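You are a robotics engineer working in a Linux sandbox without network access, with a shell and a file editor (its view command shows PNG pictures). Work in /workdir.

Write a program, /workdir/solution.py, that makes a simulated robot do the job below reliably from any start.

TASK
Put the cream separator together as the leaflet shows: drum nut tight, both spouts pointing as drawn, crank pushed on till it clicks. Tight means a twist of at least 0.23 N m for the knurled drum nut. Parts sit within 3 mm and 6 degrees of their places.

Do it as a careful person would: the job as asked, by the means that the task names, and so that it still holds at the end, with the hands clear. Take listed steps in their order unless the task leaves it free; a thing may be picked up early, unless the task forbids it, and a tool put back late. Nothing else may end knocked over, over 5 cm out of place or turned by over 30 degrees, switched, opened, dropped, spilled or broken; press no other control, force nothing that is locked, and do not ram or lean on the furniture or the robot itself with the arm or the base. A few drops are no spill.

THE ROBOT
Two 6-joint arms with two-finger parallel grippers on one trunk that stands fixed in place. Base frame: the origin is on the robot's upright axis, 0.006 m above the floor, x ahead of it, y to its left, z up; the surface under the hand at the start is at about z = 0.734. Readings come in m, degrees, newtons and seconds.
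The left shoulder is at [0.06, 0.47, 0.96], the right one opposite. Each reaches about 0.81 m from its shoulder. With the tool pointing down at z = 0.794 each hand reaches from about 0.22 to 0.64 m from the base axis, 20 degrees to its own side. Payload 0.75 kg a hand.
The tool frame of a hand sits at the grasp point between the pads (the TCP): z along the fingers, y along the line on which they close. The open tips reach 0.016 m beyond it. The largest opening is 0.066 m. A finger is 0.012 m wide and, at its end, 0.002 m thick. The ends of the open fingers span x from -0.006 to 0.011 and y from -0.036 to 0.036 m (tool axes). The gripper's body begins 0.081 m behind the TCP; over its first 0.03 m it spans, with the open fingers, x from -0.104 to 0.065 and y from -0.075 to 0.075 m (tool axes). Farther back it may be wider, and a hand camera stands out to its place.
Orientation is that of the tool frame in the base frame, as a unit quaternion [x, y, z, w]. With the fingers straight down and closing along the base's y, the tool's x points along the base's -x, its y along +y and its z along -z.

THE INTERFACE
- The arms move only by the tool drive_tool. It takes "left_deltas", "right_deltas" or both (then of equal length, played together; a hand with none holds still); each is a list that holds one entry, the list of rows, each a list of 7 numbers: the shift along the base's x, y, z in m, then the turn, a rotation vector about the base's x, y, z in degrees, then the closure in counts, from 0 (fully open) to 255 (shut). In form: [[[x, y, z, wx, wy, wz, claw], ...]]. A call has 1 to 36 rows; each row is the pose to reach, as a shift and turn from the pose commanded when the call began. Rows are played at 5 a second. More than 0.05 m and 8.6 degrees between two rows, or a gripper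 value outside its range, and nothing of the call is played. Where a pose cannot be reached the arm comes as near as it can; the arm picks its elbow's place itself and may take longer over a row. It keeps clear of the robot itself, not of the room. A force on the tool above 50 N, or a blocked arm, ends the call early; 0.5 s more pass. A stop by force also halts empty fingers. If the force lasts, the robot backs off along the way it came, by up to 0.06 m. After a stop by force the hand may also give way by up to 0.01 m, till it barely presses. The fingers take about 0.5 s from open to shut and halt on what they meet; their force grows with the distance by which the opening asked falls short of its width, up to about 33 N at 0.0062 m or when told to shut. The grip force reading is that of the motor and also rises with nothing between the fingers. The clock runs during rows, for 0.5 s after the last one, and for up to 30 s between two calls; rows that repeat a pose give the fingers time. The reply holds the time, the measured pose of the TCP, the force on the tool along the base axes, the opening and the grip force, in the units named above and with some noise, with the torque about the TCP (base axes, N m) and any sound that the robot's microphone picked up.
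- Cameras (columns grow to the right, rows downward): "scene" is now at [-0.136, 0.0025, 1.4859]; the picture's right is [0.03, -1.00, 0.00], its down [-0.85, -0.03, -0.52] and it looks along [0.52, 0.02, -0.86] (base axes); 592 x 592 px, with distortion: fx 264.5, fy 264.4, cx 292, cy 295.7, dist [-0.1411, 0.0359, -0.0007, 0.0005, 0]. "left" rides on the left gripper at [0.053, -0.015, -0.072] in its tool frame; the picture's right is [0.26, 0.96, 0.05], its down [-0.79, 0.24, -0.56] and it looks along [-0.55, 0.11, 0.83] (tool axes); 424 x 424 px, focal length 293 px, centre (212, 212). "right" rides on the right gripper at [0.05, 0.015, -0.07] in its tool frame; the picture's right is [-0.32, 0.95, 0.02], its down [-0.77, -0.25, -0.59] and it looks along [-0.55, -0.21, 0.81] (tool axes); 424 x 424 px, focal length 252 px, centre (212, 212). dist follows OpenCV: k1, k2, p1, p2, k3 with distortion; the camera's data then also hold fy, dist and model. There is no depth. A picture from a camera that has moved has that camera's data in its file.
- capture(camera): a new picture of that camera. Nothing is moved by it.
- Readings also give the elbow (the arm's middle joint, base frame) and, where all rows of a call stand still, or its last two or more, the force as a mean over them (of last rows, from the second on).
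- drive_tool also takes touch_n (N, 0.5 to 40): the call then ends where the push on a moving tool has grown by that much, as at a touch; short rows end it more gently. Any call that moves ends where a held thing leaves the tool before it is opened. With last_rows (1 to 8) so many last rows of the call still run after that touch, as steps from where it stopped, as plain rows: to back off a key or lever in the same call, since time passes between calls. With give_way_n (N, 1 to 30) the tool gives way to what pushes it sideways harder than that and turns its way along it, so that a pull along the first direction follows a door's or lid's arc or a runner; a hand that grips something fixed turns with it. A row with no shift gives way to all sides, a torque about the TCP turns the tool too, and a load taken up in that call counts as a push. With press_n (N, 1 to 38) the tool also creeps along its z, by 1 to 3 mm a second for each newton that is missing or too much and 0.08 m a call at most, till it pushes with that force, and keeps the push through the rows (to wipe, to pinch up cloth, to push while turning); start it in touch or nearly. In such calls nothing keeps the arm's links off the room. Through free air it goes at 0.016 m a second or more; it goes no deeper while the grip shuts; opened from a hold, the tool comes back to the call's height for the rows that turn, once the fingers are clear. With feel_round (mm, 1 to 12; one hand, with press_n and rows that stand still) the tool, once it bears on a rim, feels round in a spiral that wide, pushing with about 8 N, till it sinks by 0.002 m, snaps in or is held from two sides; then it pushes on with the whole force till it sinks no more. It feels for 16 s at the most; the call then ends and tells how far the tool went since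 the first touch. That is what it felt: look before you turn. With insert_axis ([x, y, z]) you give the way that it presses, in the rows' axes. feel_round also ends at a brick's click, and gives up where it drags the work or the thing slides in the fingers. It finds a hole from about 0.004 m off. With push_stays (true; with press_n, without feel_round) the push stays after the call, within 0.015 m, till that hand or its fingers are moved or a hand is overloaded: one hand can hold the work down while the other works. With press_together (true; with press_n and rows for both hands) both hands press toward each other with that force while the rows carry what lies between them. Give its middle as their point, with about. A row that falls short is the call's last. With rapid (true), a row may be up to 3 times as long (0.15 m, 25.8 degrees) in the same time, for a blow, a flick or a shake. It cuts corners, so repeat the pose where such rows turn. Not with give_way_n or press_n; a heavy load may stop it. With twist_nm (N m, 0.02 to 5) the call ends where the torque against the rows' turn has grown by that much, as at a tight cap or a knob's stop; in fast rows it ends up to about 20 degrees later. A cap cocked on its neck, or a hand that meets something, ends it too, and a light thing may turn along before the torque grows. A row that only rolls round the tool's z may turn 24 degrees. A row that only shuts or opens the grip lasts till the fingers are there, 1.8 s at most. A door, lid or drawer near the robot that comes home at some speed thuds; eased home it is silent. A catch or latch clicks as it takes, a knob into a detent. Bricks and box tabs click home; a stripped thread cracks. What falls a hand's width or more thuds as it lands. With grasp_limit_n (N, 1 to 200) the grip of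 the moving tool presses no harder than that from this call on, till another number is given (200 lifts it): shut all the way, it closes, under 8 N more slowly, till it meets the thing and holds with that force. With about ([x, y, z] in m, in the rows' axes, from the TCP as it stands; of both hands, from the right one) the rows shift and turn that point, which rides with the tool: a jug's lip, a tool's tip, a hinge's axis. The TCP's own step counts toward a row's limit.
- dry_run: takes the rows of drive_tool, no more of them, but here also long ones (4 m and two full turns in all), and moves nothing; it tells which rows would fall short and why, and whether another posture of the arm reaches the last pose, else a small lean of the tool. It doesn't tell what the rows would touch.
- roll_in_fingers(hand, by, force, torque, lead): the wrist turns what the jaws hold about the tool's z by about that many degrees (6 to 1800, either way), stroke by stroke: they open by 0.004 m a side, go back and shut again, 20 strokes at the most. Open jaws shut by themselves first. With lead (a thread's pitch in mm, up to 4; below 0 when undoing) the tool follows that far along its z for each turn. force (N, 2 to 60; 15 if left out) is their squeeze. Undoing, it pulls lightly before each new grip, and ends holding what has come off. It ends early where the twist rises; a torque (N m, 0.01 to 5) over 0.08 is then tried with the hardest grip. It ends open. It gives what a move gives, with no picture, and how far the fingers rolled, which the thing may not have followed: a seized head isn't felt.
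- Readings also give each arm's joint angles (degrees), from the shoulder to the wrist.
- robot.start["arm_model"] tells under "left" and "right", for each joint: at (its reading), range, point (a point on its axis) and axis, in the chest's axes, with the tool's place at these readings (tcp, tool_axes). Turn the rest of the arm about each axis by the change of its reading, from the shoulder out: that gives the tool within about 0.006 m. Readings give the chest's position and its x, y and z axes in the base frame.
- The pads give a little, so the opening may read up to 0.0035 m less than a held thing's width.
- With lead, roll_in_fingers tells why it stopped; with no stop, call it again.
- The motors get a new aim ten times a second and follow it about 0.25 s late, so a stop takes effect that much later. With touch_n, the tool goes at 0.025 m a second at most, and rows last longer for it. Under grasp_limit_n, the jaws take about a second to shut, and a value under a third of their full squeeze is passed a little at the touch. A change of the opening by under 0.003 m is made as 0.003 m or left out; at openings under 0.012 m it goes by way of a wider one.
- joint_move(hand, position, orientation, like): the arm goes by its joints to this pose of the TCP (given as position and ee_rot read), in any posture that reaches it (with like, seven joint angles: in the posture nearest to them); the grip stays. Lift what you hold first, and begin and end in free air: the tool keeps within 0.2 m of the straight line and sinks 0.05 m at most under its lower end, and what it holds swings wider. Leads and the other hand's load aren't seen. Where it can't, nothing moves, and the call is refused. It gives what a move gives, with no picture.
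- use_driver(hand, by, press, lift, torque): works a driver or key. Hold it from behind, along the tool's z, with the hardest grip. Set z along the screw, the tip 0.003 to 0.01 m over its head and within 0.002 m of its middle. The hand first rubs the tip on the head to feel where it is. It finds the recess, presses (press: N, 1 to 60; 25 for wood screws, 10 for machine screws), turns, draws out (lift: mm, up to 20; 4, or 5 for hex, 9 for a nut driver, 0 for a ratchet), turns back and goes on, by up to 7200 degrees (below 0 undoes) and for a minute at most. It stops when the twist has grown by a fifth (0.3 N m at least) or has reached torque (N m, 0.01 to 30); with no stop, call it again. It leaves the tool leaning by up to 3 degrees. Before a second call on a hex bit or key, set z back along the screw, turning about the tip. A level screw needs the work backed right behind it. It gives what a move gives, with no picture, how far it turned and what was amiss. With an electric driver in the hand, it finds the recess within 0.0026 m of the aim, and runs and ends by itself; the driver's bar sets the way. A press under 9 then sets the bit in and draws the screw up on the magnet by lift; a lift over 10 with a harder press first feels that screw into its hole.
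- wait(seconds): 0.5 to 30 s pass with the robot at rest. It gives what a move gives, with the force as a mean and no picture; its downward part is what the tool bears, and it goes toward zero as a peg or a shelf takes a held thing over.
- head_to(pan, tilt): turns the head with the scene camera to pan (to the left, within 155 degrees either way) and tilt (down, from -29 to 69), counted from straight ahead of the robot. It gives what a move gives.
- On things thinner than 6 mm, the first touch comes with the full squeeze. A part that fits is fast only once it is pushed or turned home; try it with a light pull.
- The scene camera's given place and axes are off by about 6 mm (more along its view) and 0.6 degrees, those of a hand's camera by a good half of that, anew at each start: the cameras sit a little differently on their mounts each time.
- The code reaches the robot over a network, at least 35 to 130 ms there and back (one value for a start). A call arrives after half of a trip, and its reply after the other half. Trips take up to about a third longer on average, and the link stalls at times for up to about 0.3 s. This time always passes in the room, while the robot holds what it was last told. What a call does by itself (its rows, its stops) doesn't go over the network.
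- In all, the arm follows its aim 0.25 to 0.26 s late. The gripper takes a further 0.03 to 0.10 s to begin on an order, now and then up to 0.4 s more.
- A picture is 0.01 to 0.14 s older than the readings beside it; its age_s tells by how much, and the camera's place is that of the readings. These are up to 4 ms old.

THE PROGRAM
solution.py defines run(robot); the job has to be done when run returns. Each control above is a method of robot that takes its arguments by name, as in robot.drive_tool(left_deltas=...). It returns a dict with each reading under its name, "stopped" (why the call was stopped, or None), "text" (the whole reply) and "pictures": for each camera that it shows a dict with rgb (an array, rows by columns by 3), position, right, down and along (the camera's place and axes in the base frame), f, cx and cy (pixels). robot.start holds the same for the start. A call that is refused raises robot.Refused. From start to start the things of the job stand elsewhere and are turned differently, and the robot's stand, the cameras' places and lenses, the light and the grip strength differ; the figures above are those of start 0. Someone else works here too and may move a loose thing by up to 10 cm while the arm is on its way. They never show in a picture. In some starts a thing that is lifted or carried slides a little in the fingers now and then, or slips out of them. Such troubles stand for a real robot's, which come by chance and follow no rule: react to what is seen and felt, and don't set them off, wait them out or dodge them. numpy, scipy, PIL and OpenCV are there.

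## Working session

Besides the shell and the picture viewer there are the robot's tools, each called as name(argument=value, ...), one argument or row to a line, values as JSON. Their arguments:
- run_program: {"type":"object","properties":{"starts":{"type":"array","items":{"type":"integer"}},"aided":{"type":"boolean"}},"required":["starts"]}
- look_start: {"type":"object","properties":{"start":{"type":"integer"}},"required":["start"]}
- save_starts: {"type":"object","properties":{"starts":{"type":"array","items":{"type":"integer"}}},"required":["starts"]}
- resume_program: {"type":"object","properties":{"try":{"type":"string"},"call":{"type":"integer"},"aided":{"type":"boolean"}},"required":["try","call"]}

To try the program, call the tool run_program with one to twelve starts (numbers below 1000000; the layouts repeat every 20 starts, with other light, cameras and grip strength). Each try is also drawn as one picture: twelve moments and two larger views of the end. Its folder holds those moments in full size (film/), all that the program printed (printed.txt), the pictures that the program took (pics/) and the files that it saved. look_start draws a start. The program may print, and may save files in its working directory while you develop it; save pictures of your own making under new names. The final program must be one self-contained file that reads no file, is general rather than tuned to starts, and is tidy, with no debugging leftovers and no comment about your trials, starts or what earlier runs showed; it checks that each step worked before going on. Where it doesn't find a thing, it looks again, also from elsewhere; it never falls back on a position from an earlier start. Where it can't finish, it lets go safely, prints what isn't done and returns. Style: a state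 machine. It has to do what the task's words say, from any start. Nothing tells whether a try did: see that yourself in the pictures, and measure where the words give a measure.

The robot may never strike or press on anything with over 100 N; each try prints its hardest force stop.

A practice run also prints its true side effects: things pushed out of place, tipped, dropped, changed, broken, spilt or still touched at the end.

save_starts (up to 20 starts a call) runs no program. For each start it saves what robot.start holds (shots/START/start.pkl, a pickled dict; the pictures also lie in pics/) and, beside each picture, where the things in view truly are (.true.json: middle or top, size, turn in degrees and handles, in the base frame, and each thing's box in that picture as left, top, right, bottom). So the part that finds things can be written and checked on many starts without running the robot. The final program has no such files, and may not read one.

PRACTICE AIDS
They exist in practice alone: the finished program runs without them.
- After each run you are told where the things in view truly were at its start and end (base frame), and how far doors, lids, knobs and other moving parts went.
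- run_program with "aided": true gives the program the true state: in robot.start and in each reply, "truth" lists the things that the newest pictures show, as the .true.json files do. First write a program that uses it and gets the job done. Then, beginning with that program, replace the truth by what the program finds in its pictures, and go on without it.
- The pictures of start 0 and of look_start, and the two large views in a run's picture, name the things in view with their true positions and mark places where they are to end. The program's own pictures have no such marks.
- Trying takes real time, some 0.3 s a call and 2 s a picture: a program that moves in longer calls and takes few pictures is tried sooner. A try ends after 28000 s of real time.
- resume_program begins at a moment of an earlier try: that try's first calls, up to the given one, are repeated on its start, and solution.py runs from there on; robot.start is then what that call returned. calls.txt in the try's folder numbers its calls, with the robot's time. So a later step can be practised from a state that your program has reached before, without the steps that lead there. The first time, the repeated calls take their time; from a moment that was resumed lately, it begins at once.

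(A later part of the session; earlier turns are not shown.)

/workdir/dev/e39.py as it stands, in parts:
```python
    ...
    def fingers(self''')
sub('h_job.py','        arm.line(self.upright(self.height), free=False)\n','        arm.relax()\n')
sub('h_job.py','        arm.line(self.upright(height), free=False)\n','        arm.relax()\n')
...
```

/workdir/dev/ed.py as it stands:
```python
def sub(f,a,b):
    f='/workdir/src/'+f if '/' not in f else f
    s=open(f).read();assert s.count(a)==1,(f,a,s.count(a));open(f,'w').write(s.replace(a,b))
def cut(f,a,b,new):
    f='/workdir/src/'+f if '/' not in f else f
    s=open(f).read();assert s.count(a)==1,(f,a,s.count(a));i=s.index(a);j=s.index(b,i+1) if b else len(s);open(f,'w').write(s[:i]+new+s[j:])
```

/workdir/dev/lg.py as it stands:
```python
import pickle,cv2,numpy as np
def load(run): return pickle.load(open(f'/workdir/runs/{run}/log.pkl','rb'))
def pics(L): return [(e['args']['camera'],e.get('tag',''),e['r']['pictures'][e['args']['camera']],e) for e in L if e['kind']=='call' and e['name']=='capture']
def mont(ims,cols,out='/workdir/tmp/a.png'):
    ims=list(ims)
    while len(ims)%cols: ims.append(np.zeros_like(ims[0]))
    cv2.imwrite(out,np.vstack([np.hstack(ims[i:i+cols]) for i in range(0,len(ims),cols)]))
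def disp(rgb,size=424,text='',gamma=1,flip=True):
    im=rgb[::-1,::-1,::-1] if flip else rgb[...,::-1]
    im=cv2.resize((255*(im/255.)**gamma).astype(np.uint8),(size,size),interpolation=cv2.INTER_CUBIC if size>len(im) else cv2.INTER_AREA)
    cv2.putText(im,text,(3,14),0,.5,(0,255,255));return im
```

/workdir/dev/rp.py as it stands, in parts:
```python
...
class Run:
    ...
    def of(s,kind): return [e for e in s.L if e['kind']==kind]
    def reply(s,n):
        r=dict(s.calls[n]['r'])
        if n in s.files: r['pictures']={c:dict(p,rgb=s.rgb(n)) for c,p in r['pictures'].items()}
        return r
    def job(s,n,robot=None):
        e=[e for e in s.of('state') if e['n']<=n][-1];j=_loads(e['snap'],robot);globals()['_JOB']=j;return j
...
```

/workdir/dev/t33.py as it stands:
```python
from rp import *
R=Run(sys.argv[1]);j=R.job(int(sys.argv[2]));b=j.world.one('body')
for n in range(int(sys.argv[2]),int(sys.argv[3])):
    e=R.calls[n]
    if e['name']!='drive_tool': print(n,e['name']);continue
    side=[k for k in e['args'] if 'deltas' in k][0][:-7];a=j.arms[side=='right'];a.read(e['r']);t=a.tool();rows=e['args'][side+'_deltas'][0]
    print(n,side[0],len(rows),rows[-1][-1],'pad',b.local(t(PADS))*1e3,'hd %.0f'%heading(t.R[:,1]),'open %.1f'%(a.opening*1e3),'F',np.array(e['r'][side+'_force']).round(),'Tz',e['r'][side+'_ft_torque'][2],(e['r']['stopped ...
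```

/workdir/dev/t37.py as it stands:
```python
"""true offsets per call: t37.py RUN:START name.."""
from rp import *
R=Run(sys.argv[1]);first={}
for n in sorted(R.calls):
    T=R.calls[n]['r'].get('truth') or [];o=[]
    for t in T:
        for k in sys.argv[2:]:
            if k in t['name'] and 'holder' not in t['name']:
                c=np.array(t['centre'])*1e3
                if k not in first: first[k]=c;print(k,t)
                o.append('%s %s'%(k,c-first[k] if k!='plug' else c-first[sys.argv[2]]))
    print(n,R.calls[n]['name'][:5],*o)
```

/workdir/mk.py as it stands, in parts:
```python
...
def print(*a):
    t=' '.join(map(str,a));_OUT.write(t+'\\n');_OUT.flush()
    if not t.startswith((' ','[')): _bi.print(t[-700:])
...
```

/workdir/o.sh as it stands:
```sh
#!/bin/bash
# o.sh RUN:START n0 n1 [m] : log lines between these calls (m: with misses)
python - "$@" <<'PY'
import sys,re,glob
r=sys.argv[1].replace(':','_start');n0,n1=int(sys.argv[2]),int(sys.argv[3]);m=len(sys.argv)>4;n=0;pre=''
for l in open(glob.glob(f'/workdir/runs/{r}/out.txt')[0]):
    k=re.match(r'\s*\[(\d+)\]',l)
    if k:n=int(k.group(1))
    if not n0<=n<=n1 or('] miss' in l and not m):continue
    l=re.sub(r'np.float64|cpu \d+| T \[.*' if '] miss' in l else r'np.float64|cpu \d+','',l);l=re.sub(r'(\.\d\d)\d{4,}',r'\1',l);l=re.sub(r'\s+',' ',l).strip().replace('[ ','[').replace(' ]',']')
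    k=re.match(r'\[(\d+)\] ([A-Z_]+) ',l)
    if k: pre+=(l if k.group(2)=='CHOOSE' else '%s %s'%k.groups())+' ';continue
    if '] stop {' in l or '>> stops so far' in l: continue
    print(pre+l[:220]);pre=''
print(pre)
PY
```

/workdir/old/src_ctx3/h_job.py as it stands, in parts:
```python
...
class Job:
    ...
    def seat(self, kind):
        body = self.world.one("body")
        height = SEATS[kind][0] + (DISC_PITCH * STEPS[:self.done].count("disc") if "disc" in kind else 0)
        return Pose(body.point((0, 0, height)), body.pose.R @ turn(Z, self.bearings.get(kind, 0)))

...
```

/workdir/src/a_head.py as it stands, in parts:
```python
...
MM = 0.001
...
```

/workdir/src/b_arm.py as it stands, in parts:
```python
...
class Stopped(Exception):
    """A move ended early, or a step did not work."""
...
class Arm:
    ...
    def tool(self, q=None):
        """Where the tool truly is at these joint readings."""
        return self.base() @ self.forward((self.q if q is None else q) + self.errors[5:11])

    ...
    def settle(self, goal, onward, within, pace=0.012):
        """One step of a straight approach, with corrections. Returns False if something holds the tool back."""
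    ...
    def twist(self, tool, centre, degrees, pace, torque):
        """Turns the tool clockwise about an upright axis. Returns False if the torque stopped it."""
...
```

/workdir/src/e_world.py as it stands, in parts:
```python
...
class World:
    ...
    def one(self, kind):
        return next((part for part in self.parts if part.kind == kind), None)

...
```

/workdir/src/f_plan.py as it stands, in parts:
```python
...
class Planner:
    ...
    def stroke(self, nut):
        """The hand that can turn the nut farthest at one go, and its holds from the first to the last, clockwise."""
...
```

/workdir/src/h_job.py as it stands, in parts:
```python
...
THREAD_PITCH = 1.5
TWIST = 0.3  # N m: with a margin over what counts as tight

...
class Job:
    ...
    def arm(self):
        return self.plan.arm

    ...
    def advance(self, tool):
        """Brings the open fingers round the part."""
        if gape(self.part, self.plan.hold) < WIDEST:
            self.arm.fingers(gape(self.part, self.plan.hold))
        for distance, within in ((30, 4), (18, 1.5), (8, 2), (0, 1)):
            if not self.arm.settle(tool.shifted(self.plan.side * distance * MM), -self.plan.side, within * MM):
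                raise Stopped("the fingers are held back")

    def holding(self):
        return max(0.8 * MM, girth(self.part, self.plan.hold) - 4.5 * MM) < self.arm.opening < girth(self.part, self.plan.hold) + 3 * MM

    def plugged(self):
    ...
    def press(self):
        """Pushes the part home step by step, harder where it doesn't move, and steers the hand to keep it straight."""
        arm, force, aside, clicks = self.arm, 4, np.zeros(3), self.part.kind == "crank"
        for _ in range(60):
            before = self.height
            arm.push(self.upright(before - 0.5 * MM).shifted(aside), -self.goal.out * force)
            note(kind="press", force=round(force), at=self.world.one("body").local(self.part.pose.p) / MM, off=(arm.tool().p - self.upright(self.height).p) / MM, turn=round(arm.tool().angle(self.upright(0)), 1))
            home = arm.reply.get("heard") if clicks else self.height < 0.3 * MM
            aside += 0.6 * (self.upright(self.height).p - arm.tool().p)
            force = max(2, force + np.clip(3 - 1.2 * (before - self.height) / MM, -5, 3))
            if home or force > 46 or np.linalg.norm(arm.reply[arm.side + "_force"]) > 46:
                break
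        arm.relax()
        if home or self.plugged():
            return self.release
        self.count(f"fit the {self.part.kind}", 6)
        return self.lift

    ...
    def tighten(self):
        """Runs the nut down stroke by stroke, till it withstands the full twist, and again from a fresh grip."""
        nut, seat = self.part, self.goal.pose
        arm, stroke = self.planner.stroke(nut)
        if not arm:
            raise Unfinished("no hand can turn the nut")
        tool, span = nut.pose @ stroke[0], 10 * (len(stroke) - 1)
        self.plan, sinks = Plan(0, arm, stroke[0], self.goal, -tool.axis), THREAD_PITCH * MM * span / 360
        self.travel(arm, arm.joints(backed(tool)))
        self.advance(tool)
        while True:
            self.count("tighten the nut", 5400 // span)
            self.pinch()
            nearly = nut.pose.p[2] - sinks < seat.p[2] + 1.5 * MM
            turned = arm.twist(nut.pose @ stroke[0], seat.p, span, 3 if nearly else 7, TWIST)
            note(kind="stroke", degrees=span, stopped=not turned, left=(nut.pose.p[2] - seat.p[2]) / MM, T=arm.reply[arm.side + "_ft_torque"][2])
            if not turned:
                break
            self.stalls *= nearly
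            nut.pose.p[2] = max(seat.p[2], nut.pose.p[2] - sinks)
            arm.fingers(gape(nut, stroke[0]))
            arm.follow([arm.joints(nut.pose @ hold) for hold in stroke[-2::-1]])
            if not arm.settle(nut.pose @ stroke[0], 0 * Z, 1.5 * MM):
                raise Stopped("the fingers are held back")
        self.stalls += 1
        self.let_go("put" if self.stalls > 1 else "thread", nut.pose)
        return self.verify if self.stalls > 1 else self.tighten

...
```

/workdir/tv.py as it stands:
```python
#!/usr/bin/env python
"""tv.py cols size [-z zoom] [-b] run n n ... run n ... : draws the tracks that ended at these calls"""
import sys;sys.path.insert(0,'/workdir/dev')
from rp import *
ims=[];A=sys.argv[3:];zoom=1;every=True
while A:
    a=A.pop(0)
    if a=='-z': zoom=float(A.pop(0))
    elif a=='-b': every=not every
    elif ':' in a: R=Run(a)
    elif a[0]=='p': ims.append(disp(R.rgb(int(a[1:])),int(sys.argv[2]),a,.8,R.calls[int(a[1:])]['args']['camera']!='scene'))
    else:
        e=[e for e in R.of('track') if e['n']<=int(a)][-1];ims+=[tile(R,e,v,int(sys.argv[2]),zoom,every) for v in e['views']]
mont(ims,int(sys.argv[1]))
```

```bash
cd /workdir; ./o.sh 036:215 925 1100 | sed "s/array//g; s/'//g" | cut -c1-170 | tail -22; cd dev; python t35.py 036:215 | tail -4
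```

```text
[925] press {force: 31, at: ([1.6, -1.3, 281.7]), off: ([0.7, -0.9, -0.1]), turn: 0.5}
press: stopped in row 2 (left hand): the force on the tool passed its limit at 50 N (the readings are from after the stop); the commanded pose is now the measured one
926 RECOVER 932 VERIFY track plug [933, 934] merit 67 67 67 67 67 67 35 27 31 19 moved [0.2 -0.2 -1.] [1. -0.2 -0.] on body [0.3 -0.2 278.4]
[934] CHOOSE 19 crank plan 1.06 right lean 180 q [41. -37. 72. -1. 53. -157.] [63. -28. 66. -78. 53. -61.]
934 APPROACH track crank [936] merit 75 75 75 moved [0.3 0.1 0.2] [0. 0. -0.3] on body
936 GRASP 944 LIFT 945 CARRY 946 ALIGN track crank [950, 949] merit 71 69 69 69 moved [-0.6 -0.3 0.3] [-0.5 -1.3 0.6] on body [-3.5 -114.4 94.8]
950 LOWER 956 PRESS [957] press {force: 4, at: ([0.1, -86.7, 94.4]), off: ([0. , 0.3, -0.]), turn: 0.6}
[958] press {force: 6, at: ([-1.4, -80.9, 95.8]), off: ([-1.1, -0.3, 1.4]), turn: 0.9}
[959] press {force: 3, at: ([-1.1, -75.4, 95.3]), off: ([-0.6, -0.4, 0.8]), turn: 1.2}
[960] >> heard: snap
[960] press {force: 2, at: ([-0.8, -74.1, 95.4]), off: ([-0.6, -0.3, 1.1]), turn: 0.7}
961 RELEASE 964 VERIFY track crank [965, 966] merit 73 74 74 74 74 24 6 moved [-1.3 -0.1 1.] [-0.1 0.2 0.2] on body [-1.4 -74.6 95.4]
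[966] CHOOSE 20 - 966 FINISH 969 REPORT The separator is put together.
wall 164 calls 969

923   2.2 dq [-0.2  0.4 -0.5] lag [-3.8 -3.0 -0.9] err [ 0.4 -0.6  0.2] F [ 16  35] off [ 1.9 -0.4] [494, 58]
924   2.1 dq [-0.3  0.7 -0.7] lag [-4.4 -3.0 -1.7] err [ 0.1  0.0 -0.5] F [ 17  38] off [ 1.3 -0.3] [494, 58]
925   2.1 dq [-0.1  0.2 -0.2] lag [-4.8 -3.2 -2.0] err [-0.0  0.3 -0.7] F [ 20  41] off [ 1.1 -0.2] [494, 58]
926   2.1 dq [-0.0  0.1 -0.1] lag [-5.2 -3.5 -2.3] err [-0.0  0.4 -0.8] F [-3  0] off [ 1.1 -0.9] [494, 58]
```

```bash
cd /workdir/dev; python t35.py 036:215 | head -17;  python t37.py 036:215 tank plug | sed -n 7,32p | awk '{printf "%s:%s ", $1,$NF}'; echo; python t37.py 035:215 tank plug | sed -n 7,32p | awk '{printf "%s:%s ", $1,$NF}'
```

```text
036:215 lever [-60.0 -45.7 -15.9] dir [-0.2  2.2 -2.0] half [ 0.9  0.5  0.1]
910  20.2 dq [-0.1  0.1 -0.1] lag [-0.7 -0.6 -0.4] err [-0.2  0.4 -0.4] F [ 9  8] off [-0.4  0.5] [494, 58]
911  20.1 dq [-0.0  0.1 -0.2] lag [-1.3 -0.6 -0.8] err [-0.2  0.5 -0.6] F [ 4  8] off [-0.3  0.6] [494, 58]
912  20.1 dq [ 0.0 -0.1  0.2] lag [-1.8 -0.8 -0.8] err [-0.2  0.4 -0.4] F [-5  4] off [-0.5  0.6] [494, 58]
913  20.0 dq [ 0.0 -0.0  0.0] lag [-2.3 -1.0 -0.9] err [-0.2  0.4 -0.3] F [-5  8] off [-0.5  0.7] [494, 58]
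914  20.0 dq [-0.0 -0.0  0.0] lag [-2.9 -1.1 -1.0] err [-0.2  0.4 -0.3] F [  0  14] off [-0.5  0.6] [494, 58]
915  20.1 dq [ 0.0 -0.1  0.1] lag [-3.4 -1.3 -1.1] err [-0.2  0.3 -0.2] F [-12   8] off [-0.6  0.1] [494, 58]
916  20.0 dq [-0.0  0.1 -0.1] lag [-4.0 -1.3 -1.4] err [-0.2  0.4 -0.2] F [-7 15] off [-0.7  0.2] [494, 58]
917  19.9 dq [ 0.0 -0.1  0.1] lag [-4.6 -1.5 -1.5] err [-0.2  0.3 -0.2] F [-4 21] off [-0.6  0.5] [494, 58]
918  19.8 dq [-0.0  0.1 -0.2] lag [-5.2 -1.5 -1.9] err [-0.2  0.4 -0.3] F [-7 20] off [-0.6  0.5] [494, 58]
919  14.8 dq [ 0.5 -0.1  0.2] lag [-5.3 -1.6 -1.8] err [ 0.3 -0.8  0.9] F [-8 23] off [ 0.3  0.8] [494, 58]
920  14.0 dq [ 0.0  0.0  0.1] lag [-4.7 -2.6 -0.6] err [ 0.4 -0.9  1.1] F [-1 27] off [ 0.3  0.6] [494, 58]
921   4.5 dq [ 0.3  1.3 -1.1] lag [-4.7 -1.7 -1.6] err [ 0.8 -1.7  1.9] F [-4 22] off [ 1.2 -0.0] [494, 58]
922   2.1 dq [-0.2  1.1 -1.6] lag [-3.9 -2.5 -1.0] err [ 0.6 -1.1  0.8] F [ 14  34] off [ 2.1 -0.4] [494, 58]
923   2.2 dq [-0.2  0.4 -0.5] lag [-3.8 -3.0 -0.9] err [ 0.4 -0.6  0.2] F [ 16  35] off [ 1.9 -0.4] [494, 58]
924   2.1 dq [-0.3  0.7 -0.7] lag [-4.4 -3.0 -1.7] err [ 0.1  0.0 -0.5] F [ 17  38] off [ 1.3 -0.3] [494, 58]
925   2.1 dq [-0.1  0.2 -0.2] lag [-4.8 -3.2 -2.0] err [-0.0  0.3 -0.7] F [ 20  41] off [ 1.1 -0.2] [494, 58]
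905:39.] 906:39.] 907:40.] 908:35.] 909:33.] 910:33.] 911:33.] 912:33.] 913:33.] 914:33.] 915:33.] 916:33.] 917:33.] 918:33.] 919:28.] 920:27.] 921:17.] 922:15.] 923:15.] 924:15.] 925:15.] 926:15.] 927:15.] 928:15.] 929:15.] 930:15.] 
905:42.] 906:38.] 907:35.] 908:34.] 909:33.] 910:33.] 911:33.] 912:33.] 913:33.] 914:33.] 915:33.] 916:32.] 917:30.] 918:27.] 919:27.] 920:27.] 921:24.] 922:22.] 923:19.] 924:17.] 925:15.] 926:16.] 927:16.] 928:16.] 929:16.] 930:16.] 
```

```bash
cd /workdir/dev; cat > e40.py <<'E'
from ed import *
sub('h_job.py','''        arm, force, aside, clicks = self.arm, 4, np.zeros(3), self.part.kind == "crank"
''','''        arm, force, aside, yielded = self.arm, 4, np.zeros(3), []
''')
sub('h_job.py','''            home = arm.reply.get("heard") if clicks else self.height < 0.3 * MM
''','''            yielded += [force] * bool(before - self.height > MM)
            bottomed = self.height < (3.5 if force > max(yielded, default=np.inf) + 1 else 0.3) * MM
            home = arm.reply.get("heard") if self.part.kind == "crank" else bottomed
''')
E
python e40.py; python t33.py 029:211 596 628; cd ..; grep -B12 -A14 "tighten: stopped" runs/029_start213/out.txt | cut -c1-130
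```

```text
596 l 29 85 pad [ -1.6   0.8 229.3] hd 120 open 44.5 F [-13.  17.  -5.] Tz -0.24 
597 l 2 85 pad [ -0.3  -0.7 230. ] hd 120 open 44.5 F [-11.  13.  -2.] Tz 0.23 
598 l 3 255 pad [ -0.4  -0.4 229.6] hd 120 open 30.8 F [-4.  3.  3.] Tz 0.2 
599 l 36 255 pad [  1.6   0.8 229.9] hd 97 open 29.5 F [-7. 11. -8.] Tz -0.4 row 9 (left the torque grew by the amount asked; the comm
600 l 3 85 pad [  1.5   0.7 229.9] hd 97 open 43.6 F [-3.  3. -1.] Tz -0.1 
601 l 8 85 pad [-30.6  -1.1 271.5] hd 97 open 43.6 F [ 0.  2. -9.] Tz -0.15 
602 l 3 0 pad [-30.8  -1.3 271.6] hd 97 open 65.5 F [-0.  2. -8.] Tz -0.19 
603 l 12 0 pad [-20.1 -11.1 275.4] hd 120 open 65.5 F [-17.  20.  -8.] Tz -0.16 
604 joint_move
605 l 3 85 pad [-21.  -10.9 274.6] hd 120 open 43.6 F [ 5. -4.  5.] Tz -0.02 
606 l 3 85 pad [-13.3  -6.1 253.1] hd 120 open 43.6 F [ 8. -9.  7.] Tz 0.09 
607 l 2 85 pad [ -7.4  -3.4 249.3] hd 120 open 43.6 F [ 7. -9.  7.] Tz 0.26 
608 l 2 85 pad [ -7.3  -3.4 249.4] hd 120 open 43.6 F [ 3. -3.  5.] Tz 0.12 
609 l 2 85 pad [ -6.1  -3.4 248.9] hd 121 open 43.6 F [ 4. -4.  5.] Tz 0.11 
610 l 2 85 pad [ -8.   -5.1 245.9] hd 120 open 43.6 F [-7.  8. -2.] Tz -0.1 
611 l 2 85 pad [ -3.9  -1.7 239.8] hd 120 open 43.6 F [ 4. -5.  6.] Tz 0.12 
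612 l 2 85 pad [ -1.4   0.4 225.8] hd 120 open 43.6 F [ 7. -9.  5.] Tz 0.12 
613 l 2 85 pad [ -0.1   1.3 226. ] hd 120 open 43.6 F [-12.  12.  -4.] Tz 0.0 
614 l 2 85 pad [  1.6  -0.  226.1] hd 120 open 43.6 F [ 7. -7.  5.] Tz 0.11 
615 l 3 255 pad [  1.4   0.8 225.7] hd 120 open 38.5 F [-2. -1.  4.] Tz 0.07 
616 l 3 85 pad [  1.3   0.9 225.7] hd 120 open 43.6 F [-5.  6. -2.] Tz -0.13 
617 l 8 85 pad [-19.5 -10.  273.2] hd 120 open 43.6 F [-17.  19.  -9.] Tz -0.1 
618 l 3 0 pad [-19.5 -10.  273.2] hd 120 open 65.5 F [-5.  6. -6.] Tz -0.08 
619 l 2 0 pad [-20.8 -12.1 281.5] hd 120 open 65.5 F [ 4. -6. -3.] Tz -0.01 
620 l 3 85 pad [-20.6 -12.3 284.4] hd 120 open 43.6 F [ 19. -23.   8.] Tz 0.13 
621 l 4 85 pad [-13.1  -7.7 265.5] hd 120 open 43.6 F [ 7. -9.  6.] Tz 0.12 
622 l 2 85 pad [-11.9  -6.2 256. ] hd 120 open 43.6 F [-3.  3.  1.] Tz -0.02 
623 l 2 85 pad [ -7.8  -3.1 245.7] hd 120 open 43.6 F [ 6. -7.  6.] Tz 0.07 
624 l 2 85 pad [ -3.3  -1.9 237.7] hd 120 open 43.6 F [ 6. -6.  7.] Tz 0.14 
625 l 2 85 pad [ -1.3  -0.2 229.6] hd 120 open 43.6 F [ 6. -8.  6.] Tz 0.16 
626 l 3 255 pad [ -1.   -0.4 229.4] hd 120 open 30.8 F [ 12. -16.  11.] Tz 0.1 
627 l 36 255 pad [  1.8   0.7 229.9] hd 96 open 29.5 F [-10.  13. -10.] Tz -0.37 row 10 (left the torque grew by the amount asked; the com
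   [576] stroke {'degrees': 150, 'stopped': False, 'left': np.float64(3.729676899507761), 'T': 0.25}
   [579] miss [-0.2 -0.3 -0.3] 0.2deg open 46.4 F [-21.5   4.7  -5.7] T [-0.33, -0.09, -0.23]
   [581] stroke {'degrees': 150, 'stopped': False, 'left': np.float64(3.1046768995077745), 'T': 0.29}
   [584] miss [-0.2 -0.5  0.4] 0.2deg open 46.4 F [-14.9   3.   -2.7] T [-0.09, -0.23, -0.17]
   [586] stroke {'degrees': 150, 'stopped': False, 'left': np.float64(2.479676899507788), 'T': 0.27}
   [589] miss [-0.4 -0.1 -0. ] 0.2deg open 46.4 F [-20.7   4.9  -5.7] T [-0.21, -0.28, -0.16]
   [592] stroke {'degrees': 150, 'stopped': False, 'left': np.float64(1.8546768995078011), 'T': 0.29}
   [595] miss [-0.  -0.7 -0.7] 0.4deg open 46.4 F [-20.4   5.1  -5. ] T [-0.29, -0.19, -0.16]
   [598] stroke {'degrees': 150, 'stopped': False, 'left': np.float64(1.2296768995078144), 'T': 0.26}
   [601] miss [ 0.6 -0.4  1.4] 0.3deg open 46.4 F [-2.   0.8  3.3] T [0.11, 0.27, 0.17]
   [602] miss [ 0.8 -0.3 -0.2] 0.2deg open 46.4 F [-23.4   5.3  -5.9] T [-0.3, -0.14, -0.19]
   [605] stop {'text': '', 'stopped': 'stopped in row 16 (left hand): the held thing left the tool; the commanded pose is now the 
tighten: stopped in row 16 (left hand): the held thing left the tool; the commanded pose is now the measured one
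[605] RECOVER 12 nut  cpu 183
[608] TIGHTEN 12 nut  cpu 183
   [612] miss [0.4 0.2 1. ] 0.5deg open 45.8 F [ 8.4 -2.8  5.2] T [0.18, 0.36, 0.11]
   [613] miss [-0.   0.4 -3.7] 0.7deg open 45.8 F [12.8 -2.3  6. ] T [0.36, 0.19, 0.1]
   [614] miss [ 0.5 -0.7  3.6] 0.2deg open 45.8 F [ 8.8 -1.1  5.3] T [0.15, 0.32, 0.18]
   [615] miss [ 0.2 -0.3 -0.8] 0.2deg open 45.8 F [ 8.9 -2.   6.7] T [0.19, 0.32, 0.12]
   [616] miss [-0.6  0.1 -1.6] 0.4deg open 45.8 F [ 9.9 -2.9  5.8] T [0.17, 0.36, 0.13]
   [617] miss [ 0.2 -0.1 -2.2] 0.2deg open 45.8 F [ 8.6 -2.8  4.4] T [0.17, 0.31, 0.11]
   [619] stop {'text': '', 'stopped': 'stopped in row 7 (left hand): the torque grew by the amount asked; the commanded pose is no
   [619] stroke {'degrees': 140, 'stopped': True, 'left': np.float64(0.6046768995078278), 'T': -0.52}
[622] TIGHTEN 12 nut  cpu 185
   [626] miss [-0.2 -0.1 -3. ] 0.7deg open 46.0 F [ 8.3 -1.5  5.9] T [0.22, 0.33, 0.14]
   [627] miss [0.5 0.7 4.7] 0.4deg open 46.0 F [ 4.5 -1.4  6.3] T [0.19, 0.29, 0.17]
   [628] miss [ 0.4 -1.3  0.4] 0.4deg open 46.0 F [ 3.2 -1.3  6.2] T [0.18, 0.32, 0.18]
```

```bash
cd /workdir/dev; cat > e41.py <<'E'
from ed import *
sub('h_job.py','''                raise Stopped("the fingers are held back")

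    def holding''','''                raise Stopped("the fingers are held back")
        if (tool.p - self.arm.tool().p) @ self.plan.side > 2 * MM:
            self.arm.settle(tool, 0 * Z, 1.5 * MM)

    def holding''')
sub('h_job.py','''            turned = arm.twist(nut.pose @ stroke[0], seat.p, span, 3 if nearly else 7, TWIST)
''','''            self.tries["turn the seated nut"] += span * nearly
            torque = np.interp(self.tries["turn the seated nut"], (1000, 1800), (TWIST, TIGHT))
            turned = arm.twist(nut.pose @ stroke[0], seat.p, span, 3 if nearly else 7, torque)
''')
sub('h_job.py','TWIST = 0.3  # N m: with a margin over what counts as tight','TIGHT, TWIST = 0.23, 0.3  # N m: what counts as tight, and with a margin, which is given up only if the fingers keep slipping')
E
python e41.py; cd ..; grep -n "force on the tool" runs/029_start216/out.txt | cut -c1-60; n=$(grep -m1 "stop {.*force on the tool" runs/029_start216/out.txt | sed 's/ *\[\([0-9]*\)\].*/\1/'); echo $n; ./o.sh 029:216 $((n-14)) $((n+24)) | cut -c1-190; cd dev; python t33.py 029:216 $((n-3)) $((n+8))
```

```text
382:   [431] stop {'text': '', 'stopped': 'stopped in row 9 
383:lift: stopped in row 9 (left hand): the force on the too
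431
418 VERIFY track top disc [419, 420] merit 70 70 70 70 29 12 moved [-0.3 0. -0.2] [-0.3 -0.4 0.] on body [-0.3 0. 178.2]
[420] CHOOSE 11 cover plan 18.84 left lean 51 q [-27. -11. 23. -46. 38. 45.] [-3. -28. 58. -68. 30. 74.]
420 APPROACH track cover [422] merit 61 61 60 60 moved [-1.4 1.1 1.6] [-0. 0. 0.] on body
422 GRASP 430 LIFT lift: stopped in row 9 (left hand): the force on the tool passed its limit at 50 N (the readings are from after the stop); the commanded pose is now the measured one
431 RECOVER 432 LIFT lift: the cover doesn't come free
433 RECOVER 434 LIFT 435 CARRY 437 ALIGN track cover [438] merit 61 31 60 61 60 52 moved [6.5 -3.4 -1.1] [-2.5 -2. -4.7] on body [205.2 219.5 35.9]
438 LOWER 444 RELEASE [447] CHOOSE 11 cover plan 0.15 left lean 35 q [-12. -28. 50. -2. 32. -4.] [-39. -53. 67. -2. 40. -3.]
447 APPROACH track cover [449] merit 62 62 62 moved [0.2 -0.7 0.1] [-0. -0. -0.] on body
449 GRASP 
428 l 2 43 pad [137.8 -52.8  80.6] hd 36 open 54.7 F [-20.  10.   5.] Tz -0.34 
429 l 2 43 pad [138.2 -54.8  80.4] hd 37 open 54.7 F [-24.  13.   4.] Tz -0.31 
430 l 3 255 pad [139.2 -56.8  80.7] hd 37 open 41.1 F [ 9. -3.  2.] Tz -0.32 
431 l 9 255 pad [134.8 -50.9  81.4] hd 37 open 41.1 F [-16.   8.   0.] Tz 0.19 row 9 (left the force on the tool passed its limit at 50 
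432 l 3 255 pad [134.8 -50.9  81.4] hd 37 open 41.1 F [-16.   8.   1.] Tz 0.22 
433 l 9 255 pad [135.  -50.5  96.9] hd 37 open 41.1 F [ 30. -14. -14.] Tz -0.1 
434 l 3 255 pad [135.1 -50.5  97. ] hd 37 open 41.1 F [ 43. -20. -16.] Tz -0.34 
435 l 7 255 pad [137.5 -51.8 115.5] hd 37 open 41.1 F [13. -6. -9.] Tz 0.01 
436 l 31 255 pad [207.  223.1 120.3] hd 57 open 41.1 F [4. 1. 2.] Tz -0.38 
437 joint_move
438 capture
```

```bash
cd /workdir; grep -B14 -A16 "held back" runs/029_start204/out.txt | cut -c1-130; for s in 213 219 210 214; do echo $s; n=$(grep -m1 "stop {.*held thing" runs/029_start$s/out.txt | sed 's/ *\[\([0-9]*\)\].*/\1/'); ./o.sh 029:$s $n $((n+16)) | cut -c1-150; done
```

```text
[358] RELEASE 8 disc  cpu 104
[360] VERIFY 8 disc  cpu 104
   track disc [361, 362] merit 48 48 48 48 10 -4 -2 moved [-0.7  0.  -0.1] [ 0.1  0.8 -0. ] on body [ -0.7  -0.1 169.4]
[362] CHOOSE 9 disc  cpu 105
   plan 7.97 left lean 55 q [ -52.  -44.  114.   90.   53. -158.] [-50. -31.  45.   4.  23.  -9.]
[362] APPROACH 9 disc  cpu 124
   track disc [364] merit 32 32 -2 4 3 0 moved [ 1.7  0.5 -0.1] [ 0.  0. -0.] on body 
[364] GRASP 9 disc  cpu 124
   [365] miss [ 0.3 -0.4 -0.6] 0.5deg open 65.9 F [-7.8  2.6  6. ] T [0.08, -0.07, 0.04]
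   [366] miss [-0.3 -0.3 -0.3] 0.3deg open 65.9 F [-8.   1.7  5.7] T [0.16, -0.2, 0.19]
   [367] miss [1.1 0.2 0.9] 0.3deg open 65.9 F [-7.3  2.1  6.4] T [0.17, -0.17, 0.22]
   [368] miss [ 0.8 -2.   2.4] 0.8deg open 65.9 F [-11.2  -0.1  10.5] T [-0.28, -0.05, -0.16]
   [369] miss [ 1.6 -2.1  2.4] 0.7deg open 64.4 F [-13.5  -2.7  17. ] T [-1.03, 0.13, -0.76]
   [370] miss [ 1.4 -2.   2.3] 0.7deg open 65.2 F [-17.   -1.3  18.6] T [-1.31, 0.22, -0.82]
grasp: the fingers are held back
[370] RECOVER 9 disc  cpu 124
[372] CHOOSE 9 disc  cpu 124
[372] SEARCH 9 disc  cpu 124
   find disc 73 56 9 7 7 6 6 5 4 3 [0.412, 0.27]
[378] CHOOSE 9 disc  cpu 125
   plan 1.84 left lean 55 q [ -5. -43. 110. -86.  56. 149.] [-50. -30.  44.   4.  23.  -9.]
[378] APPROACH 9 disc  cpu 126
   track disc [380] merit 67 67 67 67 67 moved [ 0.6  0.4 -0.2] [ 0. -0. -0.] on body 
[380] GRASP 9 disc  cpu 126
   [381] miss [-1.9  0.8  0. ] 0.3deg open 65.9 F [-7.8 -2.5  6.8] T [-0.21, 0.06, -0.22]
   [382] miss [ 1.3 -1.  -0.2] 0.3deg open 65.9 F [-7.1 -1.4  5.1] T [-0.22, 0.06, -0.18]
   [383] miss [0.4 0.3 0.1] 0.1deg open 65.9 F [-8.1 -2.3  6.5] T [-0.22, 0.07, -0.17]
   [384] miss [-0.5  0.7  0.4] 0.1deg open 65.9 F [-7.8 -1.6  6.3] T [-0.21, 0.05, -0.18]
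[385] LIFT 9 disc  cpu 126
[386] CARRY 9 disc  cpu 126
[389] ALIGN 9 disc  cpu 126
213
carry: stopped in row 11 (left hand): the held thing left the tool; the commanded pose is now the measured one
407 RECOVER [411] CHOOSE 10 top disc 411 SEARCH find top disc 71 [0.651, 0.083]
[418] CHOOSE 10 top disc plan 13.29 left lean 35 q [-29. -11. 23. -19. 45. 27.] [-36. -63. 81. -6. 36. 4.]
418 APPROACH track top disc [420] merit 73 73 73 73 73 moved [-1.2 1.5 -0.2] [0. -0. 0.] on body
420 GRASP 
219
lift: stopped in row 7 (left hand): the held thing left the tool; the commanded pose is now the measured one
678 RECOVER [682] CHOOSE 13 milk spout 682 SEARCH find milk spout 78 [0.619, 0.201]
[690] CHOOSE 13 milk spout plan 4.27 left lean 55 q [-9. -14. 31. -53. 93. 112.] [-55. -33. 46. 42. 34. -56.]
690 APPROACH track milk spout [692] merit 74 74 moved [-0.9 -1.2 -0.2] [-0. 0. 0.] on body
692 GRASP 
210
carry: stopped in row 6 (right hand): the held thing left the tool; the commanded pose is now the measured one
72 RECOVER [76] CHOOSE 0 ring 76 SEARCH find ring 85 67 0 [0.454, -0.052]
[83] CHOOSE 0 ring plan 3.25 right lean 49 q [35. -32. 83. 109. 21. -125.] [57. -33. 54. -29. 24. 44.]
83 APPROACH track ring [85] merit 85 37 85 85 moved [-0.5 0.4 1.9] [0. -0. 0.] on body
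85 GRASP 
214
lift: stopped in row 6 (left hand): the held thing left the tool; the commanded pose is now the measured one
456 RECOVER [460] CHOOSE 10 top disc 460 SEARCH find top disc 65 [0.654, 0.216]
[467] CHOOSE 10 top disc plan 0.48 left lean 42 q [-12. -17. 43. -49. 51. 81.] [-27. -63. 90. -35. 28. 44.]
467 APPROACH track top disc [469] merit 80 80 80 80 moved [-1.7 1.5 -0.4] [-0. 0. -0.] on body
469 GRASP 
```

```bash
cd /workdir; ./tv.py 4 320 029:204 364 p364 380 p380; cd dev; python - <<'E'
from rp import *
R=Run('029:204');np.set_printoptions(precision=4)
print([e['tried'][:3] for e in R.of('find') if e['n']>300])
for n in (362,364,378,380):
    j=R.job(n);print(n,[p.pose.p for p in j.world.parts if p.kind=='disc' and p.place!='machine'],j.world.one('top disc').pose.p)
print([p.pose.p[:2] for p in j.world.parts if p.kind=='peg'])
E
```

```text
[[(np.float64(0.73), array([0.412, 0.27 ])), (np.float64(0.56), array([0.415, 0.265])), (np.float64(0.09), array([0.336, 0.24 ]))]]
362 [array([0.4094, 0.2714, 0.7559])] [0.6143 0.365  0.7452]
364 [array([0.4111, 0.2718, 0.7558])] [0.6143 0.365  0.7452]
378 [array([0.4118, 0.27  , 0.7683])] [0.6143 0.365  0.7452]
380 [array([0.4124, 0.2704, 0.7682])] [0.6143 0.365  0.7452]
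[array([0.4402, 0.0835]), array([0.4918, 0.2442]), array([0.466 , 0.1639]), array([0.36  , 0.1095]), array([0.4374, 0.3503]), array([0.5177, 0.3244]), array([0.3858, 0.1897]), array([0.4094, 0.2714])]
```

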